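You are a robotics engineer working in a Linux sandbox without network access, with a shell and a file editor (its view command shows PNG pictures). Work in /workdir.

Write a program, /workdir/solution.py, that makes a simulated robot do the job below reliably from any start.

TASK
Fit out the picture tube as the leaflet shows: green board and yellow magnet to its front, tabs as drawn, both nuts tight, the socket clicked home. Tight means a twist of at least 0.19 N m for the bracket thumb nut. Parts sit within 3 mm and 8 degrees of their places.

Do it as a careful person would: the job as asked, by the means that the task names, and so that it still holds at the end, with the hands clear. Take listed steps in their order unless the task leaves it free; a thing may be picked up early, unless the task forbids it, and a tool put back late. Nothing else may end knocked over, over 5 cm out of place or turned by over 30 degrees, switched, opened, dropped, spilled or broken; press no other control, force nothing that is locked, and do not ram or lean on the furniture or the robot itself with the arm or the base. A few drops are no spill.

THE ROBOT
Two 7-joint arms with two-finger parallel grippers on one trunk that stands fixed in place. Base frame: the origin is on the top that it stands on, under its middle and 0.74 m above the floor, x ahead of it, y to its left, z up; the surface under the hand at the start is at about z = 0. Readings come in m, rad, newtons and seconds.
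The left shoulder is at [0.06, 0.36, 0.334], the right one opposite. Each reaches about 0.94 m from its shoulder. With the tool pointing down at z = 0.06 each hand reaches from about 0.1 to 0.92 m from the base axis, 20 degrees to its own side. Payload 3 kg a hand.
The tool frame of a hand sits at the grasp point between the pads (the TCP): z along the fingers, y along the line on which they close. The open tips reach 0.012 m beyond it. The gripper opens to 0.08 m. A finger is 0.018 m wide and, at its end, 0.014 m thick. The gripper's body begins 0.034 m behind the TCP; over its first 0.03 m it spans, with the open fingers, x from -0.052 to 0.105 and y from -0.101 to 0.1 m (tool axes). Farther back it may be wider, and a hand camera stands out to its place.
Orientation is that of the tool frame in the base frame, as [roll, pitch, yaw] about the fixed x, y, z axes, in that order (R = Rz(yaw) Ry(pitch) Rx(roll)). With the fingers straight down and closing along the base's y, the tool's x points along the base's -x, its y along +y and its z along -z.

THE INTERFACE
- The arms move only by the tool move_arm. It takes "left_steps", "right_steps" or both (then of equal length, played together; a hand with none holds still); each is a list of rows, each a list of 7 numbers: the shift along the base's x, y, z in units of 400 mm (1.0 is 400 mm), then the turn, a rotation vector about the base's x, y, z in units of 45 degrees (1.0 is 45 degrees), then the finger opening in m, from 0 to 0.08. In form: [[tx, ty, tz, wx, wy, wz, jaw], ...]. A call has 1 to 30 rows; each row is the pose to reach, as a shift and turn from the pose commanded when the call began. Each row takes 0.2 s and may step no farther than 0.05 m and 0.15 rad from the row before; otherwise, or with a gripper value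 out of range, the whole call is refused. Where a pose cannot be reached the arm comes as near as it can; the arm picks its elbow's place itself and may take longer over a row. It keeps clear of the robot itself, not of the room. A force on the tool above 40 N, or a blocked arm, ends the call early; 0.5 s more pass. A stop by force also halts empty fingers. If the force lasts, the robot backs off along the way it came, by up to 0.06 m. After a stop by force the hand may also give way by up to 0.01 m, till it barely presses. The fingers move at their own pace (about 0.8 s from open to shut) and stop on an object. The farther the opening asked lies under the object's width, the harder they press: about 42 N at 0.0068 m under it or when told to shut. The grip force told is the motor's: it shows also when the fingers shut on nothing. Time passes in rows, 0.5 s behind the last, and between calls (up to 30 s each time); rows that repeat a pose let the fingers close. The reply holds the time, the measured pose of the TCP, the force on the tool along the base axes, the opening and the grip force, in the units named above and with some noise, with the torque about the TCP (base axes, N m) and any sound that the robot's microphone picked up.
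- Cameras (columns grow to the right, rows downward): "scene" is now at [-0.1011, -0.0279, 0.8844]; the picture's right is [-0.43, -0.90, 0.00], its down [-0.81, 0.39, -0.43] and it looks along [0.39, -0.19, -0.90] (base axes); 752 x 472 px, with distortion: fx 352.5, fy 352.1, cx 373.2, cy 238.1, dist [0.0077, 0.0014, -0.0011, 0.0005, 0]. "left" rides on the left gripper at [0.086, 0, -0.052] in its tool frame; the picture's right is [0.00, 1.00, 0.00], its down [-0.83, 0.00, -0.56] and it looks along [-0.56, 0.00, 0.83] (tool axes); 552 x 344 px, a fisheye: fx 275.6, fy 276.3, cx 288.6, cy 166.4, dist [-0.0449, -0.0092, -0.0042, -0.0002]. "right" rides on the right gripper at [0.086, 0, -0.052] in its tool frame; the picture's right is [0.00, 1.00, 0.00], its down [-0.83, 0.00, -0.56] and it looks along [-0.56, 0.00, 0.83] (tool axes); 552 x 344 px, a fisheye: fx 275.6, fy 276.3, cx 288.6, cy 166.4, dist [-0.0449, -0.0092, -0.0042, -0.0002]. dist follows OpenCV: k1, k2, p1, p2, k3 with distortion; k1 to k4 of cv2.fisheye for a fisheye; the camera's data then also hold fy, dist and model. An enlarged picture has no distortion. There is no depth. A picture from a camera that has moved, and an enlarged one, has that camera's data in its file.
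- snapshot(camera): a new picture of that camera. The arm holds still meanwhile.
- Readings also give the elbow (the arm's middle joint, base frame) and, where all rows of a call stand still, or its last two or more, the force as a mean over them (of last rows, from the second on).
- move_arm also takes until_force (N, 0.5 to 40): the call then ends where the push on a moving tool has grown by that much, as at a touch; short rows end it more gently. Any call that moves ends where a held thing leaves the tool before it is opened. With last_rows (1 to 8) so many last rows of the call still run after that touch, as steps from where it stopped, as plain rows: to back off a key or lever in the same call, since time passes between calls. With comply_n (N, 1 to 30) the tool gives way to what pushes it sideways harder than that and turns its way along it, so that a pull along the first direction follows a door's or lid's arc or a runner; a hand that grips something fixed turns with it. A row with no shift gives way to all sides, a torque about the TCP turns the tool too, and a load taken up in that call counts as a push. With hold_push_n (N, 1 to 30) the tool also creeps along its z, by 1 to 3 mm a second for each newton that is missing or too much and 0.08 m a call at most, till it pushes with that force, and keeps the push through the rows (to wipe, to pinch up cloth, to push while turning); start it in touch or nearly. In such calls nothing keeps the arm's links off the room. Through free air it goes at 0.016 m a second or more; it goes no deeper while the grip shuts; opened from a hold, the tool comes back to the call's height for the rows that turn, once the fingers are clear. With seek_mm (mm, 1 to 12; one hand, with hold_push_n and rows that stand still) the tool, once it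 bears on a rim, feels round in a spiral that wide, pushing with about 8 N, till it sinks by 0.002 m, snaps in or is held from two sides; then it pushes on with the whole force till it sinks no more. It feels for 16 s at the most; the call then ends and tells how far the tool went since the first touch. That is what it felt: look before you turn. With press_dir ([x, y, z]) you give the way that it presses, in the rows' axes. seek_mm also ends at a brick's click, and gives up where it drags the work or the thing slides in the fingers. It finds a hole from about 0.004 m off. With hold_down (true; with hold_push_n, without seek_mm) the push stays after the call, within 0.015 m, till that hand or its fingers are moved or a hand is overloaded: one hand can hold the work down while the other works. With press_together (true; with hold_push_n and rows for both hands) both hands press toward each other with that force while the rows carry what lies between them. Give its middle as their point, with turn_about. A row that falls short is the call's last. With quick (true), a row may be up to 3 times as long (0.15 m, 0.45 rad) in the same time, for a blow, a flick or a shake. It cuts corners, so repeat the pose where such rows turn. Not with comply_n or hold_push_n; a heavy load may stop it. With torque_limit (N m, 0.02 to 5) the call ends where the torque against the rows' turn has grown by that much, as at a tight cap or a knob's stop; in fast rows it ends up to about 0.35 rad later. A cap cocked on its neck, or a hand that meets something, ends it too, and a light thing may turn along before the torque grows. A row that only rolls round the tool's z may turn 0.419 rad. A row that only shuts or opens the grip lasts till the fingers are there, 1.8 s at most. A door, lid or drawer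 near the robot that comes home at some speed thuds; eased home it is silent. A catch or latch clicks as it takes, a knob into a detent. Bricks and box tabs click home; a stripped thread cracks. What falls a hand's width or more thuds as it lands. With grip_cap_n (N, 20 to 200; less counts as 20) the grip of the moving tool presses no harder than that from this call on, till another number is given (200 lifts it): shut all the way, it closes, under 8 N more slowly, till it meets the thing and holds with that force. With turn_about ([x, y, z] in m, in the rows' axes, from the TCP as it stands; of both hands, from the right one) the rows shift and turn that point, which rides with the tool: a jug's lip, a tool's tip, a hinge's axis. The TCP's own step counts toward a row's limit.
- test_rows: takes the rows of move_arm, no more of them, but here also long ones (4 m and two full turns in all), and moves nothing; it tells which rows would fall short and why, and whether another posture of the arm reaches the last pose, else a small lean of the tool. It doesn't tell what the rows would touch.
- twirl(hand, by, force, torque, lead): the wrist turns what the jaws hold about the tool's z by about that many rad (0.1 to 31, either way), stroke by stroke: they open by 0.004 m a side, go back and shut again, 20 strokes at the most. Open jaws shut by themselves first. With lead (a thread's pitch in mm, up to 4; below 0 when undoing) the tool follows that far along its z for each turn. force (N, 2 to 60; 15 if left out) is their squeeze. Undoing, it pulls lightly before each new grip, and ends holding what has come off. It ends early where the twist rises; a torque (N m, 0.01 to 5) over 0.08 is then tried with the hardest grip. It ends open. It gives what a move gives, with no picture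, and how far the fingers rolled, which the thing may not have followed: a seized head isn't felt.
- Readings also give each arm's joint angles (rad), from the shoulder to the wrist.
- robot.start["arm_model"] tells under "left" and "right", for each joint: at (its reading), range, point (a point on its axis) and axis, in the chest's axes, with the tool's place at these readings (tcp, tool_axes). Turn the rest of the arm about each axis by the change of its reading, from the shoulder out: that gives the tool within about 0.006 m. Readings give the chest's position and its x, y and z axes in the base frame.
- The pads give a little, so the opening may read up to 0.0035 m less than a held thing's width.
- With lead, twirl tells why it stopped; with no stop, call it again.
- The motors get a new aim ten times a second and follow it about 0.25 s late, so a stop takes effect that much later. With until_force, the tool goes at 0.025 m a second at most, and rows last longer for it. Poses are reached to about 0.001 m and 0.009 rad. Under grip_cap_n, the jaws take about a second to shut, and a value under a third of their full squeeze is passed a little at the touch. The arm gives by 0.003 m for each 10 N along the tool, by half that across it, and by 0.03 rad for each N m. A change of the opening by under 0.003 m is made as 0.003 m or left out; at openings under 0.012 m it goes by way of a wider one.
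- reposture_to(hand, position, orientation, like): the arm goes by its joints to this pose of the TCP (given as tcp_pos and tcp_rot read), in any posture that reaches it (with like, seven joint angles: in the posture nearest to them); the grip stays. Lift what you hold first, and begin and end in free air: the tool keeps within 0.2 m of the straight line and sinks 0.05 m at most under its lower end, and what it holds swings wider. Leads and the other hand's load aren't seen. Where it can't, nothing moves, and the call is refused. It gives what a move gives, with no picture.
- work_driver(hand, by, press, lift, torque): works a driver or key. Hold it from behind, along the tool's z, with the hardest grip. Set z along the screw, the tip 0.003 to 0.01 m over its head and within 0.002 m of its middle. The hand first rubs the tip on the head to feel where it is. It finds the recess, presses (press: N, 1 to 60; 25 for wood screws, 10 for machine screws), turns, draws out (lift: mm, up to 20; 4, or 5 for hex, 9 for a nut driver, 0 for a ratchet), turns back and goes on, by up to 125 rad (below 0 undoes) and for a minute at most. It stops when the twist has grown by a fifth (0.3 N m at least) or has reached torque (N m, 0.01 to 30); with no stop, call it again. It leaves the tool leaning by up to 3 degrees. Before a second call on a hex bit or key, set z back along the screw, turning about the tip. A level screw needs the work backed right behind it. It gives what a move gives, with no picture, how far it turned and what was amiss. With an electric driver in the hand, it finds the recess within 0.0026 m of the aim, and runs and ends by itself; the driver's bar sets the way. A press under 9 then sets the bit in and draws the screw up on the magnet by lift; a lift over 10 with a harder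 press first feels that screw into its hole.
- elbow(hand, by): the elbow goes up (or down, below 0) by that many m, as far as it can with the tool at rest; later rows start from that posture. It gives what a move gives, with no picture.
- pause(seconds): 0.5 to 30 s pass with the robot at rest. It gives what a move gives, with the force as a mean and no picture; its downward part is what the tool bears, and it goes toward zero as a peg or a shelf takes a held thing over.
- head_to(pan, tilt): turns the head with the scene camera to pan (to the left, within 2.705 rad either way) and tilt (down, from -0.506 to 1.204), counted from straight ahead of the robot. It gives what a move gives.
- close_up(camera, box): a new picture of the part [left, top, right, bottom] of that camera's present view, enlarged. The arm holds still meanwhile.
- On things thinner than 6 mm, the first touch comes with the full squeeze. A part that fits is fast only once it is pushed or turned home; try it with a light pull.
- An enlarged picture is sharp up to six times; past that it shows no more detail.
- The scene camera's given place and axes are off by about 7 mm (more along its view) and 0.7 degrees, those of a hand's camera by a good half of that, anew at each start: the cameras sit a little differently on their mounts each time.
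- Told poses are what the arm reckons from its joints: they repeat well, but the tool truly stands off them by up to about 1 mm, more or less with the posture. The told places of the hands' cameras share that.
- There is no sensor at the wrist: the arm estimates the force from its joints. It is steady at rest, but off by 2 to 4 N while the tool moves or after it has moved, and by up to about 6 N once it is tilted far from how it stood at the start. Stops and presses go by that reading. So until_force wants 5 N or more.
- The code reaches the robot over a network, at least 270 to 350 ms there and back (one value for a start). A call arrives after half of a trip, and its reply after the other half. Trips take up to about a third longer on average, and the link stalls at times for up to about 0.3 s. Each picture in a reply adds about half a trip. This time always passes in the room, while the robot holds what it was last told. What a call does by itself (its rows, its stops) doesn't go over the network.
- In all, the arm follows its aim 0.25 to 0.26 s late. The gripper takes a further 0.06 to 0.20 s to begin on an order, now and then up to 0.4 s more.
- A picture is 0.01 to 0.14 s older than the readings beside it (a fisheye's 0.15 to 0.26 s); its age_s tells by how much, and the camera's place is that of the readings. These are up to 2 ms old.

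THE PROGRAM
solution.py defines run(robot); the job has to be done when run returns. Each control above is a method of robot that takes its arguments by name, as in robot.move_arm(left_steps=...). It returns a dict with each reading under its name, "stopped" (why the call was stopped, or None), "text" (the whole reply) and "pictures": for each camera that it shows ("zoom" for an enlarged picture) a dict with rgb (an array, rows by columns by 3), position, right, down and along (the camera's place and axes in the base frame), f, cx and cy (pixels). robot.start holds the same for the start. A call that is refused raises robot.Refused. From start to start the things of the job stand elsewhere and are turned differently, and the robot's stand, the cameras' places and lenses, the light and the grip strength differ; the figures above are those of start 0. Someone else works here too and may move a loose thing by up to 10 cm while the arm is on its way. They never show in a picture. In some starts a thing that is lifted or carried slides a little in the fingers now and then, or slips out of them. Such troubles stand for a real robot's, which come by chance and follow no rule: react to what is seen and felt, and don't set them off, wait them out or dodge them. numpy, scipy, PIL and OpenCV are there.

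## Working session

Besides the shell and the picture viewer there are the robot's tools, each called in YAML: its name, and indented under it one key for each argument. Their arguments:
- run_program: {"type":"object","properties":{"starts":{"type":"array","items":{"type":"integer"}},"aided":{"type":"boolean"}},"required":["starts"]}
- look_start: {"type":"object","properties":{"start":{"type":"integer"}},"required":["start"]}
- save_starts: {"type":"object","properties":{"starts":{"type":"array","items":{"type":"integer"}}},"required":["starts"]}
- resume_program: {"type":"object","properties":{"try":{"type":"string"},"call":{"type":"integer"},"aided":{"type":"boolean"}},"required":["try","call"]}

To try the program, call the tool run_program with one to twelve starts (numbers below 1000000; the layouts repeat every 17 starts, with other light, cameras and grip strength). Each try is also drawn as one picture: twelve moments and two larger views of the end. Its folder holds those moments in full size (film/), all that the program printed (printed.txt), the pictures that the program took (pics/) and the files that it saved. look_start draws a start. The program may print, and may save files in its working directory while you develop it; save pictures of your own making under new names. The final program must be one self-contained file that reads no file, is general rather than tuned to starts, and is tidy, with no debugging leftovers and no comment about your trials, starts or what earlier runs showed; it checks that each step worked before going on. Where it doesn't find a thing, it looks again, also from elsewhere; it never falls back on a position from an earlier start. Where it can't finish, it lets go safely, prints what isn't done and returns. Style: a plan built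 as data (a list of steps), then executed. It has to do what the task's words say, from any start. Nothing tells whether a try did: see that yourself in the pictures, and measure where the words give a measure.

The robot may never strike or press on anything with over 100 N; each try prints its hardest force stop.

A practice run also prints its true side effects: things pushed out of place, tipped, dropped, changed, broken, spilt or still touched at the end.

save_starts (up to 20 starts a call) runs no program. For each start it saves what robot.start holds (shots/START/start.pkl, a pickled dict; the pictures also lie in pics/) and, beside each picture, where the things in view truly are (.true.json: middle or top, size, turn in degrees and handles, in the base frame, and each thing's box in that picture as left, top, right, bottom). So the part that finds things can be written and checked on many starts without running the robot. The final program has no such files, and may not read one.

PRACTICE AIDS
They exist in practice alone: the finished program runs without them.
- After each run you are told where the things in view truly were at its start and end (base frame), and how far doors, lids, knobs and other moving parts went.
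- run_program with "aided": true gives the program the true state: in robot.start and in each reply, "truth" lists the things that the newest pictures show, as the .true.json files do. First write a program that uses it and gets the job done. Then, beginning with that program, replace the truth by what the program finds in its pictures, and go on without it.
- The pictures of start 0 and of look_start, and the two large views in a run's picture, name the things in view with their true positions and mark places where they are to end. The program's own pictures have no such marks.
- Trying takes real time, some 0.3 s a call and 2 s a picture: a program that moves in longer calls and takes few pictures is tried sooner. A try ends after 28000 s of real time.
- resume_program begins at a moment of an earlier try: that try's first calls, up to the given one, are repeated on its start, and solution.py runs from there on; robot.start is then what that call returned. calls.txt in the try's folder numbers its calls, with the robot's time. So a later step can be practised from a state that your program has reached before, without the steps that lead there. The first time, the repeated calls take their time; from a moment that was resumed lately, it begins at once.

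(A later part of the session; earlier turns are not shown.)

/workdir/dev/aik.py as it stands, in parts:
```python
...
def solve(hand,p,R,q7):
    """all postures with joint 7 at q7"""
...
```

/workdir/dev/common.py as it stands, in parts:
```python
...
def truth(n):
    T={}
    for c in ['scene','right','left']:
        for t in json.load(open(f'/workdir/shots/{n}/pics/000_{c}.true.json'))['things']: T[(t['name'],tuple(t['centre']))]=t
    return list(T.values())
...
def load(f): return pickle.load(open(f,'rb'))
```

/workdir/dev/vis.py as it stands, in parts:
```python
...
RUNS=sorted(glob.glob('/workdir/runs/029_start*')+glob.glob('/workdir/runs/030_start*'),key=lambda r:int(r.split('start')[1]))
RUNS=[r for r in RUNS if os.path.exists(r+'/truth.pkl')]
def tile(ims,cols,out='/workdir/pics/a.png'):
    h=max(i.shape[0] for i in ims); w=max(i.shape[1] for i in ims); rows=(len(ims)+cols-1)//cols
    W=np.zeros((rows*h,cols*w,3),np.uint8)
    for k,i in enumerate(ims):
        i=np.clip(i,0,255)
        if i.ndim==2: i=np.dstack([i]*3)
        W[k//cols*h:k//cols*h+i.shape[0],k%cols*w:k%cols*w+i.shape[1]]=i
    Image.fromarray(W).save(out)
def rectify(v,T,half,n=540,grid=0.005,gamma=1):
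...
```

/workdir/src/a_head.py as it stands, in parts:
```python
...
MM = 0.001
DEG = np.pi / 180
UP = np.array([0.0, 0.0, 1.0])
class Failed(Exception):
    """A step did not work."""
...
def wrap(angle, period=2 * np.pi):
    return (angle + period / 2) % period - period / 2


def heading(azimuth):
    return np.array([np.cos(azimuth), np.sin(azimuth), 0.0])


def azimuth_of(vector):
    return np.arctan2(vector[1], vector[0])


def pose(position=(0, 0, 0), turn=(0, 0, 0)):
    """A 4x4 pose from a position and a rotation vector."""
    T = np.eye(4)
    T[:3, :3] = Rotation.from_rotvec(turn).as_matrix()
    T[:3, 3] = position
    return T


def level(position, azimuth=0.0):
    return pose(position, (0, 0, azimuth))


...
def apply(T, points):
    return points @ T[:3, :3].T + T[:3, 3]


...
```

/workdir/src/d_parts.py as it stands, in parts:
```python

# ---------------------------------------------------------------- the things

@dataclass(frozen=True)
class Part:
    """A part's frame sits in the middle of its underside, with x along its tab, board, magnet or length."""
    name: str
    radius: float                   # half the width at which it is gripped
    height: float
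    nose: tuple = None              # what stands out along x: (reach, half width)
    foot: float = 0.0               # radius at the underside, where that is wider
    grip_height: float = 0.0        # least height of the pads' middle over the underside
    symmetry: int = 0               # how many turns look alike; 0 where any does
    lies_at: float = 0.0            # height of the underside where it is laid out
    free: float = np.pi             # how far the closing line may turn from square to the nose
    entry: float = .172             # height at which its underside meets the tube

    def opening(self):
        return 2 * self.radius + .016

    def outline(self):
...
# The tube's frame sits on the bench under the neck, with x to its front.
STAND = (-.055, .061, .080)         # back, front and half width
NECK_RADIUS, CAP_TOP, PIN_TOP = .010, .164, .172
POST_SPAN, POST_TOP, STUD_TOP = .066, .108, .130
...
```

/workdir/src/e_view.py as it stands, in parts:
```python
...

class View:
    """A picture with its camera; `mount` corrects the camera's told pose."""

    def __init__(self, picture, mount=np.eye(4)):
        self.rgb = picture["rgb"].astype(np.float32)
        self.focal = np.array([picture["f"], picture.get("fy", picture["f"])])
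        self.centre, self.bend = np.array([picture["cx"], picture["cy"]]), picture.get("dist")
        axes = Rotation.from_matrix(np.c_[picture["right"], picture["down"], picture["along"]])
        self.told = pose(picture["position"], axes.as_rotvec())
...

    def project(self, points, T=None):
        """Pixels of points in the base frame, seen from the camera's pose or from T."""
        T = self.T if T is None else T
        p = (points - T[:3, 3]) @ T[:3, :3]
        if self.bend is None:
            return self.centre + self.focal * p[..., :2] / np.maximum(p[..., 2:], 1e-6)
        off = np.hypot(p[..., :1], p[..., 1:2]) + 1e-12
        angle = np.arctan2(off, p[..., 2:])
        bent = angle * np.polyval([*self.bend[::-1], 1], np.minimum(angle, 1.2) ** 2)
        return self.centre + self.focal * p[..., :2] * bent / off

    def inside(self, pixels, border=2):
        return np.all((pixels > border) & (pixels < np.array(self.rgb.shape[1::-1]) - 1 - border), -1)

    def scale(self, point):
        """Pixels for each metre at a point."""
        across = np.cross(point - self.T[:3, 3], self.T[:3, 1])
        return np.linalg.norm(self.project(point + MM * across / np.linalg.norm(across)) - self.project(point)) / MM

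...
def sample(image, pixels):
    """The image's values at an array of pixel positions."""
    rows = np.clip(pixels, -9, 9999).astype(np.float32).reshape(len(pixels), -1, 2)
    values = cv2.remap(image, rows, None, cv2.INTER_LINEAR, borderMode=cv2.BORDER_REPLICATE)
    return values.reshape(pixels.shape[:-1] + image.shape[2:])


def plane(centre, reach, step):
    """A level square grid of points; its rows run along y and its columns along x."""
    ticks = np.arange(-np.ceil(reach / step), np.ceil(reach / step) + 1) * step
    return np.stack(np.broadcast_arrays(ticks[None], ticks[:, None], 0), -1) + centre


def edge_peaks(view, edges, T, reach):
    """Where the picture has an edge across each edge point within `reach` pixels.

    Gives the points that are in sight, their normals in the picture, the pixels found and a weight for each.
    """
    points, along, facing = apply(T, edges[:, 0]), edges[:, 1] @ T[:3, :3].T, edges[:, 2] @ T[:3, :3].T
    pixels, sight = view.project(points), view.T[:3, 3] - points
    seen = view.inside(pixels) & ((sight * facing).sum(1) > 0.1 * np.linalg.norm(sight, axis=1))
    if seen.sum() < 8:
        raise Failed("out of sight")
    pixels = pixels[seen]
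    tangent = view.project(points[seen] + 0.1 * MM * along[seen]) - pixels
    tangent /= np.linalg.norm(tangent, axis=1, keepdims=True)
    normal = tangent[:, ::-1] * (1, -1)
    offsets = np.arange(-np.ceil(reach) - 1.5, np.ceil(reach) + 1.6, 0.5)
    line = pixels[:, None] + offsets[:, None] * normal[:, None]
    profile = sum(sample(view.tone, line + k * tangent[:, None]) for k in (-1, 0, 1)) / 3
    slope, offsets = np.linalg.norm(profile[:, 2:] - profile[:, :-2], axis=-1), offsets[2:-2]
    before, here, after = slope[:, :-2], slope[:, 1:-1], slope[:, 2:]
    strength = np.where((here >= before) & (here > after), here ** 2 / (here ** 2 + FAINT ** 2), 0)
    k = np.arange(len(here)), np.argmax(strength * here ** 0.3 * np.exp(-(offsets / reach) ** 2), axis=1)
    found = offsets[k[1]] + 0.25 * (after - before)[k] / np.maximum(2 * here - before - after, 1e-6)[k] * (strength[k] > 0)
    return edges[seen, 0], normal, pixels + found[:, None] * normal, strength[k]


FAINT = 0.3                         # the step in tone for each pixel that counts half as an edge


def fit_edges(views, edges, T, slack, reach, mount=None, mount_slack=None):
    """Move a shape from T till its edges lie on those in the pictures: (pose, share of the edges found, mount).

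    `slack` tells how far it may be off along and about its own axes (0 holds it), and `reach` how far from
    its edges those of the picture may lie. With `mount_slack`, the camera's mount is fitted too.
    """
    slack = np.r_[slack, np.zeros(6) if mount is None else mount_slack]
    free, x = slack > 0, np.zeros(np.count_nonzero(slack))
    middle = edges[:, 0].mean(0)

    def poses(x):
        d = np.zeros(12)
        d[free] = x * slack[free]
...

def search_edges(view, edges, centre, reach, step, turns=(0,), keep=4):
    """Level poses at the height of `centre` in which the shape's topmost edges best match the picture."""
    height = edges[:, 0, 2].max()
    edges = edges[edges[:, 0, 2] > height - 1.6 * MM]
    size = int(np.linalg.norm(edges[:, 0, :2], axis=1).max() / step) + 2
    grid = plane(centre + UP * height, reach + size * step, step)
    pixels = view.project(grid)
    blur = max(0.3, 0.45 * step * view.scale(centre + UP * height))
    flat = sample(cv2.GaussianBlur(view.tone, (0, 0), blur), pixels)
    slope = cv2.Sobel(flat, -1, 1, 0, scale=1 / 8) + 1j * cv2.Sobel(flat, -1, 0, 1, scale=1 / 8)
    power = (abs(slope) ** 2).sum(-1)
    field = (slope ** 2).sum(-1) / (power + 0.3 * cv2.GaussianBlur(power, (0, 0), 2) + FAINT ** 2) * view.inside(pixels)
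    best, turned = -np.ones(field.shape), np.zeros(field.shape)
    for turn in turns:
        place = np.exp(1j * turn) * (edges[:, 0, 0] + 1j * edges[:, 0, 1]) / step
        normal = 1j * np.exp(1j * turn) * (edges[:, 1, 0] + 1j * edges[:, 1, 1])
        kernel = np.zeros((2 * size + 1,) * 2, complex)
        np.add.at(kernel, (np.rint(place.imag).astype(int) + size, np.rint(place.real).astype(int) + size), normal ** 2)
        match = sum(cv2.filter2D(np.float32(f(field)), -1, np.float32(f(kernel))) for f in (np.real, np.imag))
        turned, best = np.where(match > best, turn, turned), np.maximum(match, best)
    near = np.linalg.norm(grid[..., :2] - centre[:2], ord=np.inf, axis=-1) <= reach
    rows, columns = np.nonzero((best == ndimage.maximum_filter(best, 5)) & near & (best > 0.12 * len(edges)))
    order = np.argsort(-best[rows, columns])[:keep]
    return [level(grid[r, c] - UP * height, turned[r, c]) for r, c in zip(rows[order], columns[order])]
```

View /workdir/pics/a.png

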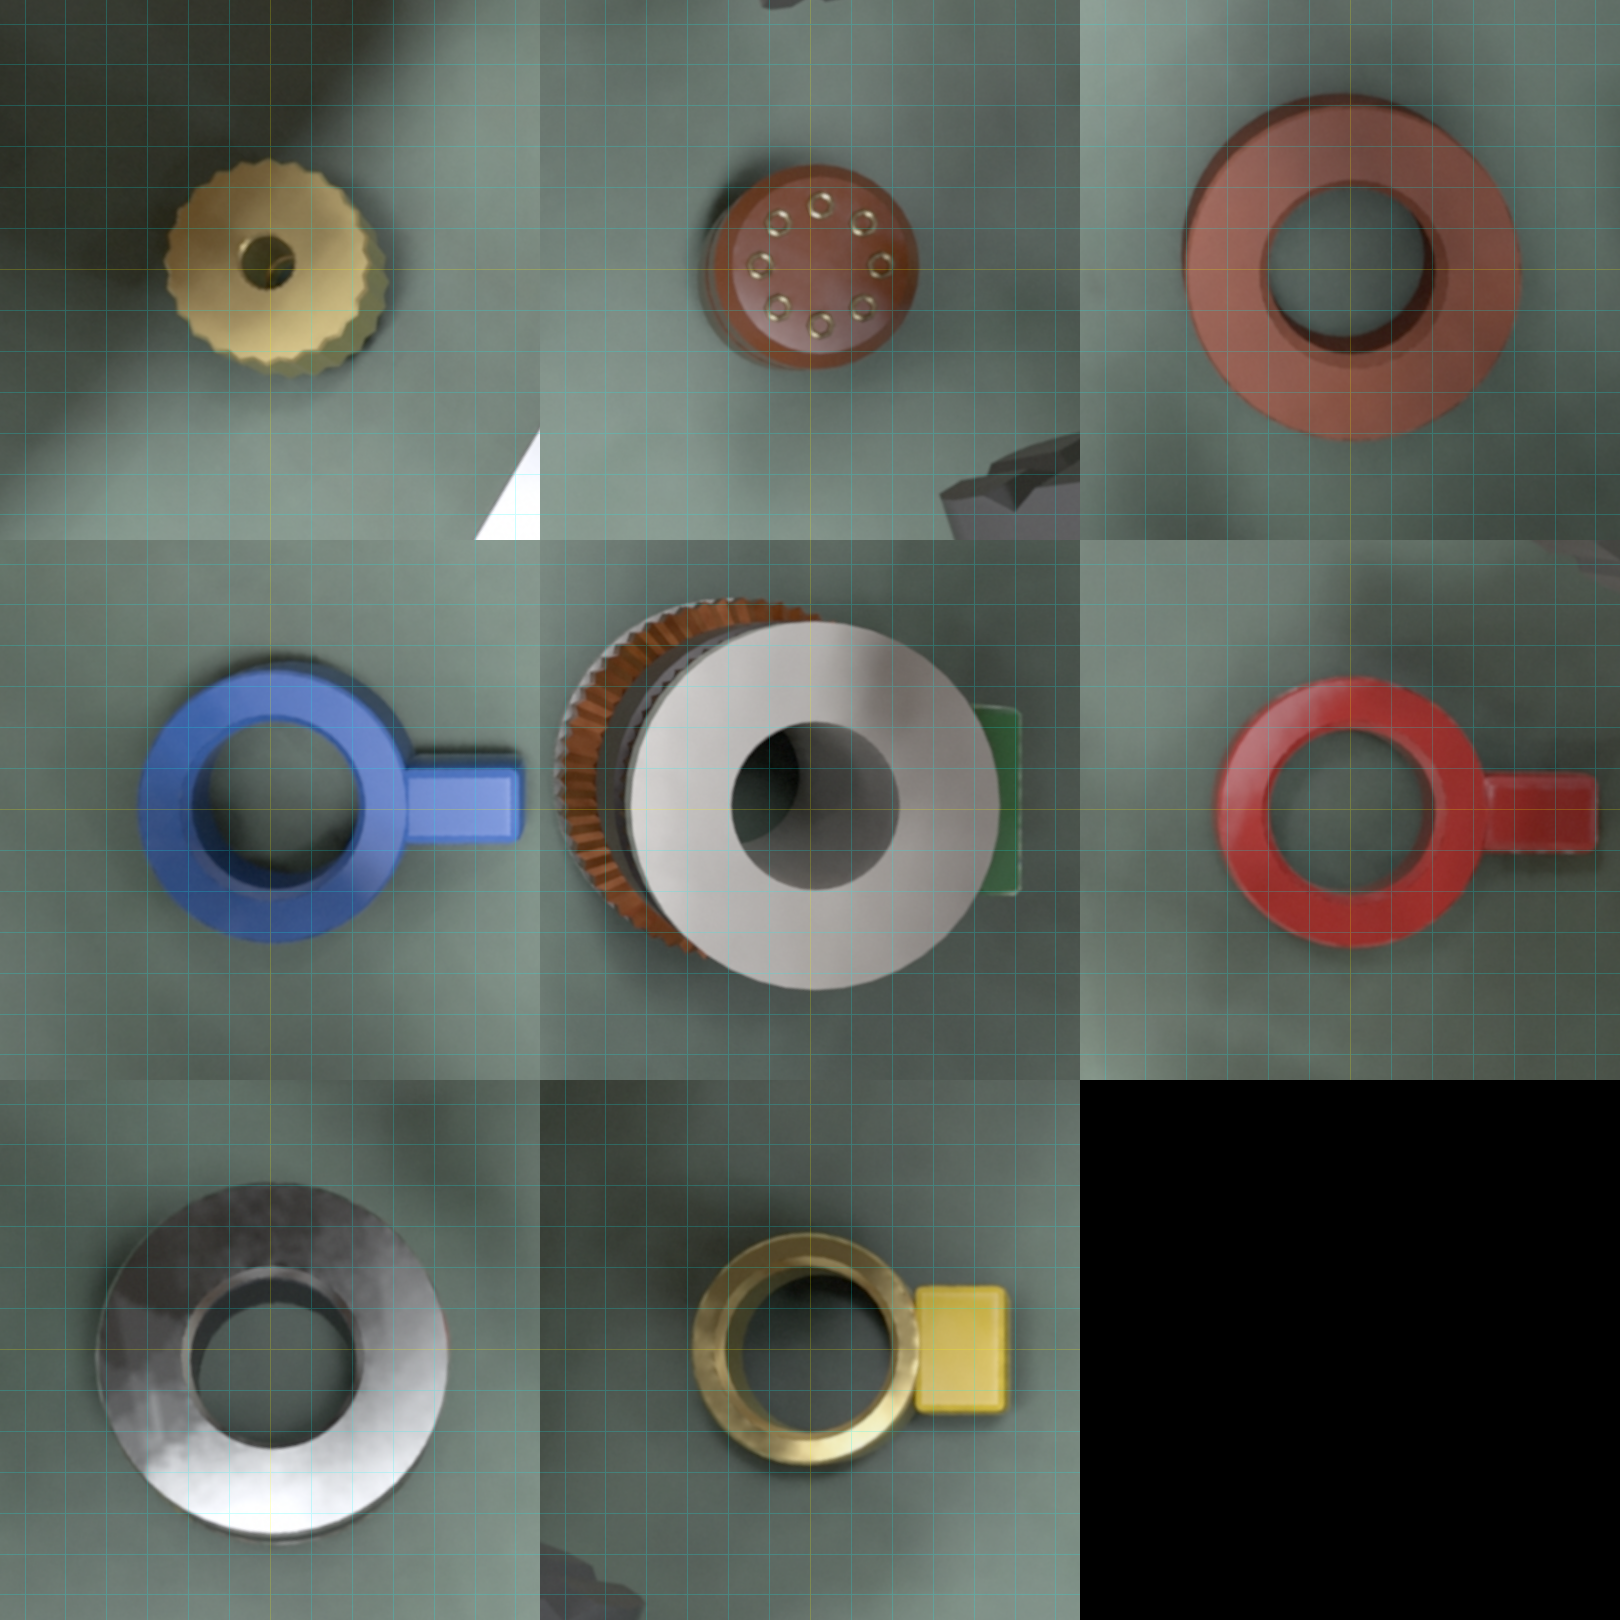

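```bash
cd /workdir; cat > dev/v2.py <<'EOF'
exec(open('/workdir/dev/vis.py').read())
ims=[]
for run in (RUNS[0],RUNS[4],RUNS[9]):
    tr=load(run+'/truth.pkl'); ty=tr['picture tube']['centre'][1]; T=level((0.257,ty,0),np.pi)
    v=View(load(glob.glob(run+'/v*cal0.pkl')[0])['pic']); w=View(load(glob.glob(run+'/v*cal1.pkl')[0])['pic'])
    ims+=[rectify(v,T@pose(UP*0.008),0.09,540,0.01,0.7),rectify(v,T@pose(UP*0.164),0.018,540,0.005,0.6),rectify(w,T@pose(UP*0.164),0.018,540,0.005,0.6)]
tile(ims,3)
EOF
python3 dev/v2.py
```

```text
(no output)
```

View /workdir/pics/a.png

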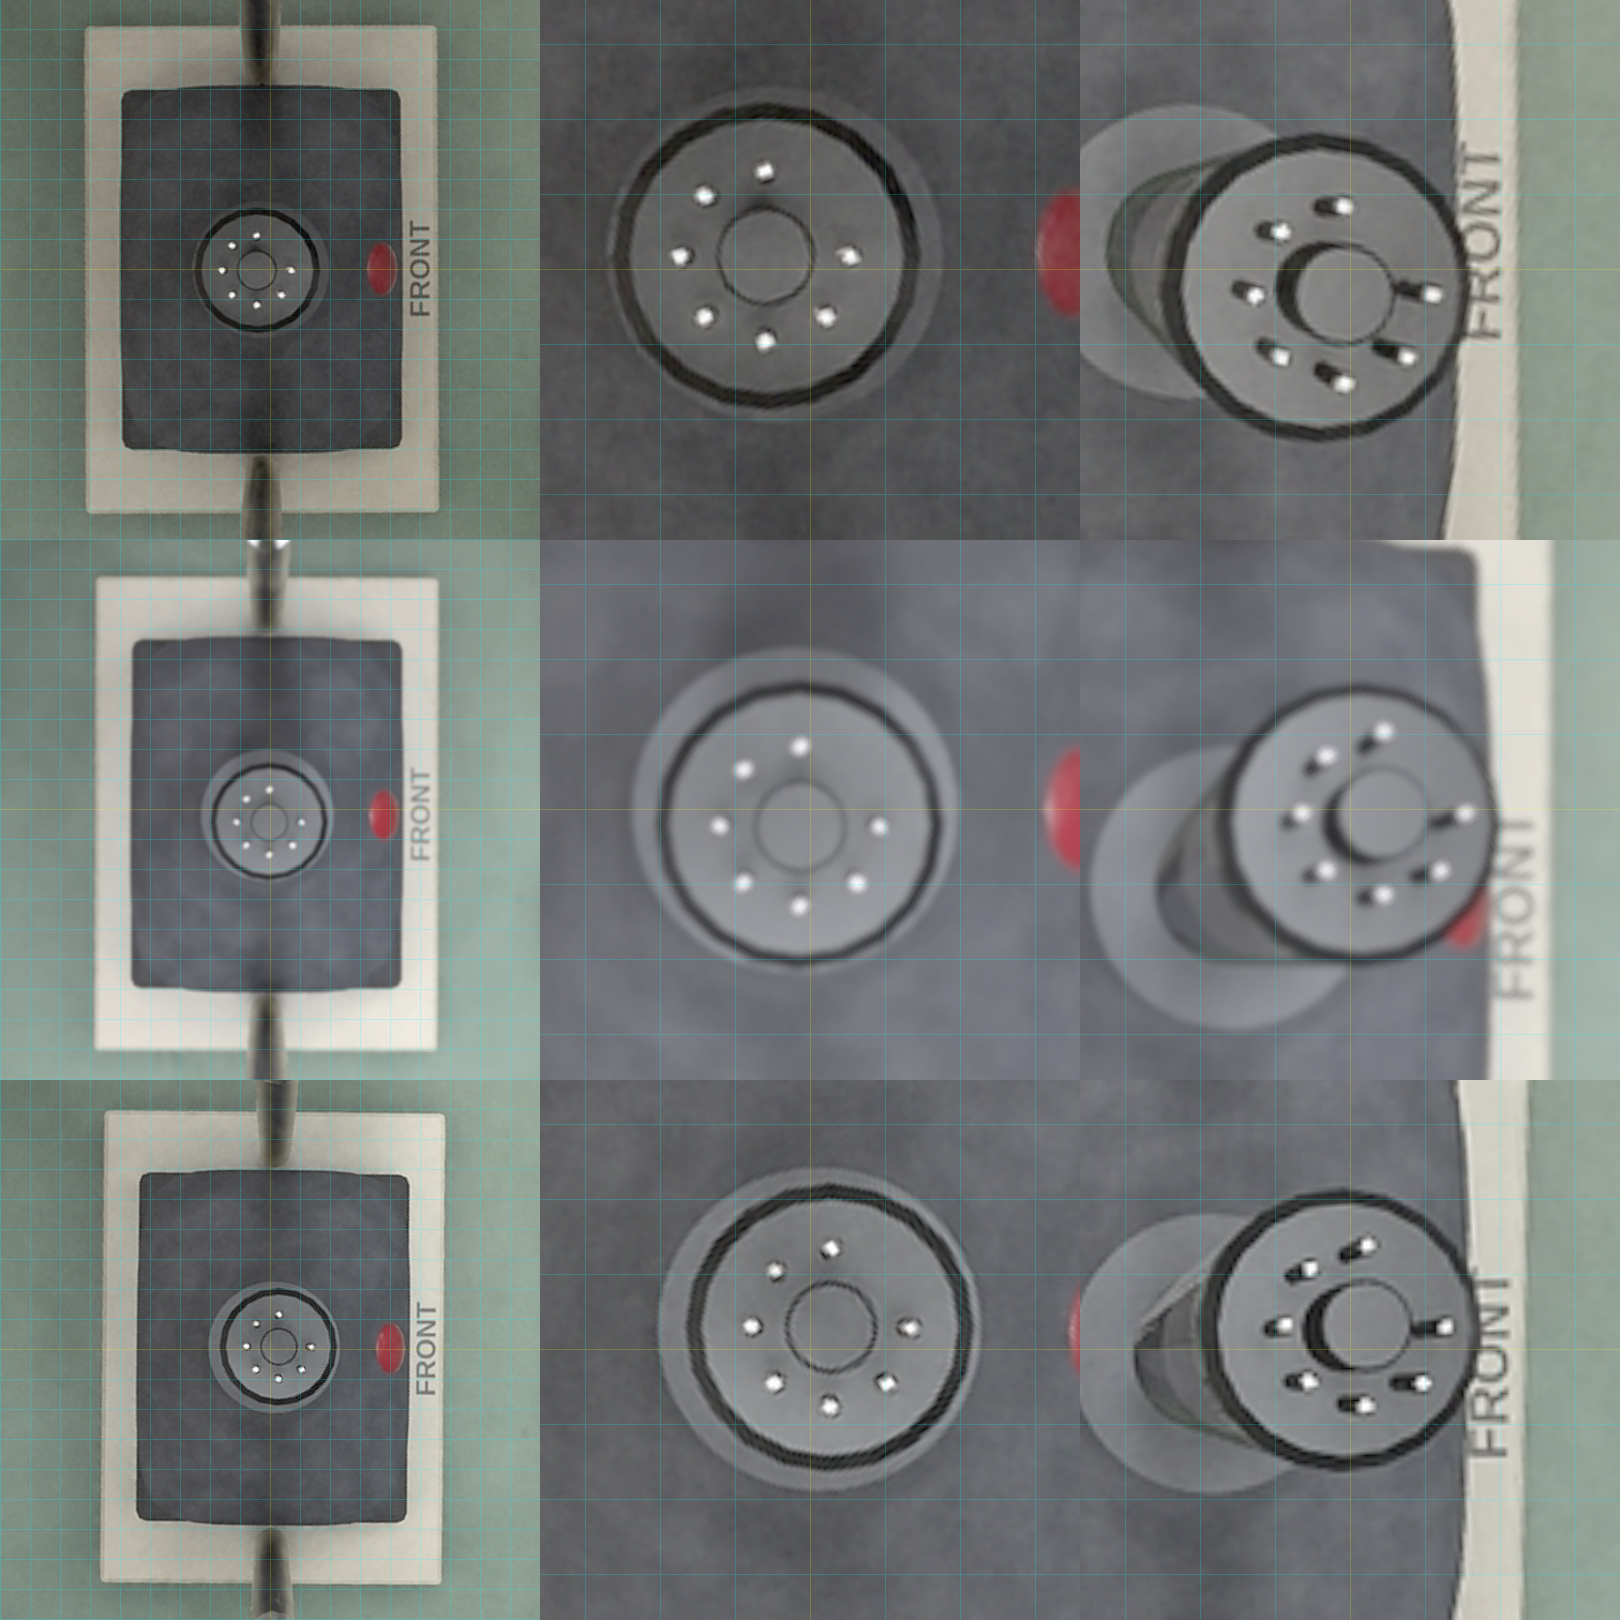

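```bash
cd /workdir; python3 - <<'EOF'
s=open('src/e_view.py').read()
a=s.index('def edge_peaks'); b=s.index('def search_edges')
new='''def edge_peaks(view, edges, T, reach):
    """Where the picture has an edge across each edge point, within `reach` pixels.

    Gives the points that are in sight, their normals in the picture, the pixels found and a weight for each.
    """
    points, along, facing = apply(T, edges[:, 0]), edges[:, 1] @ T[:3, :3].T, edges[:, 2] @ T[:3, :3].T
    pixels, sight = view.project(points), view.T[:3, 3] - points
    seen = view.inside(pixels) & ((sight * facing).sum(1) > 0.1 * np.linalg.norm(sight, axis=1))
    if seen.sum() < 8:
        raise Failed("out of sight")
    pixels = pixels[seen]
    tangent = view.project(points[seen] + 0.1 * MM * along[seen]) - pixels
    tangent /= np.linalg.norm(tangent, axis=1, keepdims=True)
    normal = tangent[:, ::-1] * (1, -1)
    offsets = np.arange(-np.ceil(reach) - 1.5, np.ceil(reach) + 1.6, 0.5)
    line = pixels[:, None] + offsets[:, None] * normal[:, None]
    profile = sum(sample(view.tone, line + k * tangent[:, None]) for k in (-1, 0, 1)) / 3
    slope, offsets = np.linalg.norm(profile[:, 2:] - profile[:, :-2], axis=-1), offsets[2:-2]
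    before, here, after = slope[:, :-2], slope[:, 1:-1], slope[:, 2:]
    strength = np.where((here >= before) & (here > after), here ** 2 / (here ** 2 + FAINT ** 2), 0)
    k = np.arange(len(here)), np.argmax(strength * here ** 0.3 * np.exp(-(offsets / reach) ** 2), axis=1)
    between = np.clip((after - before)[k] / np.maximum(2 * here - before - after, 1e-6)[k], -1, 1) / 4
    return edges[seen, 0], normal, pixels + (offsets[k[1]] + between)[:, None] * normal, strength[k]


def fit_edges(views, edges, T, slack, reach, marks=None):
    """Move a shape from T till its edges lie on those in the pictures: (pose, share of the edges that were found).

    `slack` tells how far it may be off along and about its own axes (0 holds it); six more numbers free the
    camera's mount likewise, and the views are then left corrected. The edges may at first be `reach` off.
    `marks` gives for each view a point of the shape and its pixel.
    """
    slack = np.r_[slack, np.zeros(12 - len(slack))]
    free, middle = slack > 0, edges[:, 0].mean(0)
    cameras, scales = [v.T for v in views], np.array([v.scale(apply(T, middle)) for v in views])

    def move(x):
        d = np.zeros(12)
        d[free] = x * slack[free]
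        for view, camera in zip(views, cameras):
            view.T = camera @ pose(d[6:9], d[9:])
        return T @ pose(middle + d[:3], d[3:6]) @ pose(-middle)

    def misses(x):
        at = move(x)
        return np.concatenate([((v.project(apply(at, points)) - found) * normal).sum(1)
                               for v, (points, normal, found, _) in zip(views, peaks)]
                              + [v.project(apply(at, point)) - found for v, (point, found) in zip(views, marks or [])])

    x = np.zeros(free.sum())
    for narrow in (1, 1, .6, .4, .25, .15, .15):
        at, widths = move(x), np.maximum(1.5, reach * narrow * scales)
        peaks = [edge_peaks(v, edges, at, width) for v, width in zip(views, widths)]
        counts = [len(p[3]) for p in peaks]
        strength, widths = np.concatenate([p[3] for p in peaks]), np.repeat(widths, counts)
        for _ in range(3):
            miss = misses(x)
            weights = np.full(len(miss), 4.0)
            weights[:len(widths)] = np.sqrt(strength / (widths ** 2 + (2.5 * miss[:len(widths)]) ** 2))
            J = np.array([misses(x + 1e-3 * e) - miss for e in np.eye(len(x))]) * weights / 1e-3
            x = x - np.linalg.solve(J @ J.T + np.eye(len(x)), J @ (miss * weights) + x)
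    close = np.exp(-(misses(x)[:len(widths)] / np.repeat(np.maximum(1, 0.3 * MM * scales), counts)) ** 2)
    return move(x), (strength * close).sum() / max(len(close), 0.5 * len(edges) * len(views))


'''
s=s[:a]+new+s[b:]
s=s.replace('class View:','FAINT = 0.3                         # the step in tone for each pixel that counts half as an edge\n\n\nclass View:')
s=s.replace('''    def project(self, points, T=None):
        """Pixels of points in the base frame, seen from the camera's pose or from T."""
        T = self.T if T is None else T
        p = (points - T[:3, 3]) @ T[:3, :3]
''','''    def project(self, points):
        """Pixels of points in the base frame."""
        p = (points - self.T[:3, 3]) @ self.T[:3, :3]
''')
s+='''

def find_pins(view, tube, reach):
    """The middle of the bright tips of the tube's pins, within `reach` of where the pose `tube` has it, or None."""
    step, ring = 0.1 * MM, PINS @ tube[:3, :3].T
    grid = plane(apply(tube, UP * PIN_TOP), reach + .008, step)
    pixels = view.project(grid)
    flat = sample(view.tone.mean(-1), pixels)
    spots = cv2.GaussianBlur(flat, (0, 0), 3.5) - cv2.GaussianBlur(flat, (0, 0), 8)
    spots = np.arcsinh(spots * view.inside(pixels) / 0.08)
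    spots = spots - abs(np.diff(np.gradient(np.gradient(cv2.GaussianBlur(flat, (0, 0), 4), axis=0), axis=0), axis=0, prepend=0)) * 0
    each = np.array([np.roll(spots, (-round(y / step), -round(x / step)), (0, 1)) for x, y, _ in ring])[:, 80:-80, 80:-80]
    match = each.mean(0) - 0.5 * each.std(0)
    best = np.unravel_index(match.argmax(), match.shape)
    far = np.linalg.norm(grid[80:-80, 80:-80] - grid[80:-80, 80:-80][best], axis=-1) > 1.2 * MM
    return grid[80:-80, 80:-80][best], match[best], match[far].max()
'''
open('src/e_view.py','w').write(s)
s=open('src/d_parts.py').read()
s=s.replace('''# ---------------------------------------------------------------- the things
''','''# ---------------------------------------------------------------- the things

def circle(radius, height, facing=0, centre=(0, 0)):
    """Edge points round a level circle: (place, direction, the way it faces). It faces up, out (1) or in (-1)."""
    angles = np.linspace(0, 2 * np.pi, max(6, int(2 * np.pi * radius / (1.5 * MM))), endpoint=False)
    out = np.c_[np.cos(angles), np.sin(angles), 0 * angles]
    return np.stack([out * radius + (*centre, height), np.cross(UP, out), facing * out + (0 if facing else UP)], 1)


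def oblong(xs, half, height, facing=0, step=1.5 * MM, sides=4):
    """Edge points round a level oblong; with three sides, the one at the low x is left out."""
    corners, edges = np.array([(x, y, height) for x, y in zip(np.repeat(xs, 2)[[0, 2, 3, 1, 0]], (-half, -half, half, half, -half))]), []
    for a, b in list(zip(corners, corners[1:]))[:sides]:
        along = (b - a) / np.linalg.norm(b - a)
        edges += [(a + along * s, along, np.cross(along, UP) if facing else UP)
                  for s in np.arange(step, np.linalg.norm(b - a) - step / 2, step)]
    return np.array(edges)

''')
s=s.replace('''STAND = (-.055, .061, .080)         # back, front and half width
''','''STAND = np.vstack([oblong((-.058, .058), .080, .008, step=3 * MM), oblong((-.058, .058), .080, 0, 1, step=6 * MM)])
PINS = np.array([heading(k * np.pi / 4) * .005 for k in (0, 2, 3, 4, 5, 6, 7)])
''')
open('src/d_parts.py','w').write(s)
EOF
cat > dev/v3.py <<'EOF'
exec(open('/workdir/dev/vis.py').read())
def calibrate(run,verbose=False):
    tr=load(run+'/truth.pkl'); ty=tr['picture tube']['centre'][1]; T0=level((0.257,ty,0),np.pi)
    V=[View(load(f)['pic']) for f in sorted(glob.glob(run+'/v*cal?.pkl'))]
    P=[find_pins(v,T0,0.01) for v in V]
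    marks=[(UP*PIN_TOP,v.project(p[0])) for v,p in zip(V,P)]
    T,q=fit_edges(V,STAND,T0,[.01,.01,0,0,0,.05,.004,.004,.004,.006,.006,.006],0.008,marks)
    M=np.linalg.inv(V[0].told)@V[0].T
    if verbose:
        res=[(find_pins(v,T,0.003)[0]-apply(T,UP*PIN_TOP))[:2]*1000 for v in V]
        print(run[-2:],'q %.2f'%q,(T[:3,3]-T0[:3,3])[:2]*1000,'%.2f'%(wrap(azimuth_of(T[:3,0])-np.pi)/DEG),'mount',M[:3,3]*1000,Rotation.from_matrix(M[:3,:3]).as_rotvec()/DEG,'pins',np.round([p[1:] for p in P],1).tolist(),np.round(res,2).tolist())
    return T,M,V
if __name__=='__main__':
    np.set_printoptions(precision=2)
    out={}
    for run in RUNS: out[run]=calibrate(run,True)[:2]
    pickle.dump(out,open('/workdir/dev/cal.pkl','wb'))
    print(np.mean([M[:3,3] for T,M in out.values()],0)*1000,np.mean([Rotation.from_matrix(M[:3,:3]).as_rotvec()/DEG for T,M in out.values()],0))
EOF
time python3 dev/v3.py
```

```text
17 q 0.88 [ 0.55 -0.54] 0.24 mount [-2.02 -1.34  4.17] [-0.16 -0.05 -0.07] pins [[3.5, 2.0], [3.2, 2.6], [2.6, 2.0]] [[0.1, -0.1], [-0.1, 0.0], [0.1, 0.1]]
18 q 0.88 [ 0.98 -0.46] -0.15 mount [-4.05 -4.62  5.71] [-0.23  0.16 -0.08] pins [[2.5, 2.4], [2.9, 2.5], [2.9, 2.2]] [[0.2, -0.1], [-0.2, -0.1], [0.1, 0.2]]
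19 q 0.85 [ 0.38 -1.04] 0.12 mount [ 1.4  -0.15 -4.39] [ 0.29  0.04 -0.04] pins [[3.6, 2.0], [3.8, 2.3], [3.7, 2.0]] [[-0.1, 0.0], [0.0, 0.3], [0.1, -0.1]]
20 q 0.88 [-0.66 -0.1 ] 0.10 mount [-4.22 -0.14 -3.36] [ 0.27  0.13 -0.21] pins [[3.8, 1.9], [3.9, 2.2], [3.7, 2.0]] [[0.0, 0.0], [-0.1, 0.1], [0.0, 0.1]]
21 q 0.79 [-0.45 -0.47] 0.22 mount [-0.96  0.13 -4.28] [ 0.17 -0.33 -0.42] pins [[3.6, 1.9], [3.8, 2.3], [3.7, 2.0]] [[0.0, 0.2], [0.2, -0.1], [-0.1, -0.1]]
22 q 0.81 [-0.54 -0.77] -0.25 mount [-1.59 -1.1  -0.75] [0.03 0.06 0.34] pins [[2.7, 2.0], [3.6, 2.6], [3.2, 2.0]] [[0.0, -0.1], [0.0, 0.1], [0.0, -0.1]]
23 q 0.88 [0.18 0.56] 0.03 mount [-5.96  1.24  3.47] [-0.18  0.09 -0.4 ] pins [[2.9, 2.5], [3.0, 2.6], [2.9, 2.2]] [[0.1, 0.0], [-0.1, 0.0], [0.2, 0.1]]
24 q 0.17 [ 1.99 -0.81] 0.72 mount [ 2.62  6.05 28.12] [ 3.34 -1.94  0.05] pins [[1.8, 1.8], [3.7, 2.3], [3.6, 2.0]] [[-1.3, 0.1], [1.2, 0.3], [-0.1, 0.0]]
25 q 0.77 [ 0.   -0.77] 0.25 mount [-1.04  1.18  0.55] [-0.35 -0.16 -0.16] pins [[2.3, 1.8], [3.8, 2.3], [2.9, 2.0]] [[0.2, 0.0], [-0.2, -0.2], [0.1, 0.1]]
26 q 0.85 [-0.87  0.32] -0.14 mount [ 2.36 -1.29 -5.92] [-0.01 -0.33 -0.44] pins [[3.5, 2.0], [3.7, 2.6], [3.5, 2.1]] [[0.1, 0.0], [-0.2, -0.1], [0.0, 0.0]]
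27 q 0.89 [-0.3  -0.09] 0.34 mount [-4.85  2.34  0.99] [ 0.03  0.1  -0.43] pins [[3.4, 2.1], [3.7, 2.5], [3.6, 2.1]] [[0.1, 0.1], [-0.1, -0.2], [0.0, 0.1]]
28 q 0.76 [1.11 0.67] -0.10 mount [-3.17 -1.87 -8.17] [ 0.16 -0.15 -0.12] pins [[3.1, 1.7], [3.5, 2.6], [3.5, 2.3]] [[0.1, -0.1], [-0.3, -0.1], [0.1, 0.1]]
29 q 0.83 [ 0.8  -0.75] 0.35 mount [ 3.77  3.24 -1.24] [-0.15  0.5  -0.57] pins [[3.6, 2.1], [3.9, 2.4], [3.8, 2.0]] [[-0.1, 0.1], [0.1, 0.0], [-0.1, 0.1]]
30 q 0.57 [ 1.35 -0.45] -0.24 mount [-2.6  -1.2  -1.77] [ 0.11 -0.1  -0.24] pins [[2.6, 1.6], [3.7, 2.6], [3.6, 1.9]] [[0.2, -0.2], [-0.5, 0.0], [0.3, 0.3]]
33 q 0.84 [0.66 0.15] -0.54 mount [-1.32  0.82 -5.97] [-0.13  0.13  0.2 ] pins [[3.8, 1.8], [3.9, 2.4], [3.9, 1.6]] [[0.1, 0.0], [-0.1, 0.1], [0.1, -0.1]]
[-1.44  0.22  0.48] [ 0.21 -0.12 -0.17]
real	0m3.804s
user	0m3.768s
sys	0m0.181s
```

```bash
cd /workdir; cat > dev/v2.py <<'EOF'
exec(open('/workdir/dev/vis.py').read())
ims=[]
for n,k in ((24,0),(18,0),(25,0),(30,0),(22,0),(23,1),(17,2),(28,0)):
    run=[r for r in RUNS if r.endswith('start%d'%n)][0]
    tr=load(run+'/truth.pkl'); ty=tr['picture tube']['centre'][1]; T=level((0.257,ty,0),np.pi)
    v=View(load(glob.glob(run+'/v*cal%d.pkl'%k)[0])['pic'])
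    ims+=[rectify(v,T@pose(UP*0.172),0.018,400,0,0.7)]
for f in ['012_start15/v017_beside_cushion','012_start15/v034_beside_deflection','012_start15/v056_beside_yoke','027_start15/v014_beside_centring','027_start15/v032_beside_centring','027_start15/v049_beside_focus','027_start15/v081_beside_ion','027_start15/v121_beside_socket']:
    v=View(load('runs/'+f+'.pkl')['pic']); ims+=[rectify(v,level((0.257,-0.45,0.172),np.pi),0.018,400,0,0.7)]
tile(ims,4)
EOF
python3 dev/v2.py
```

```text
(no output)
```

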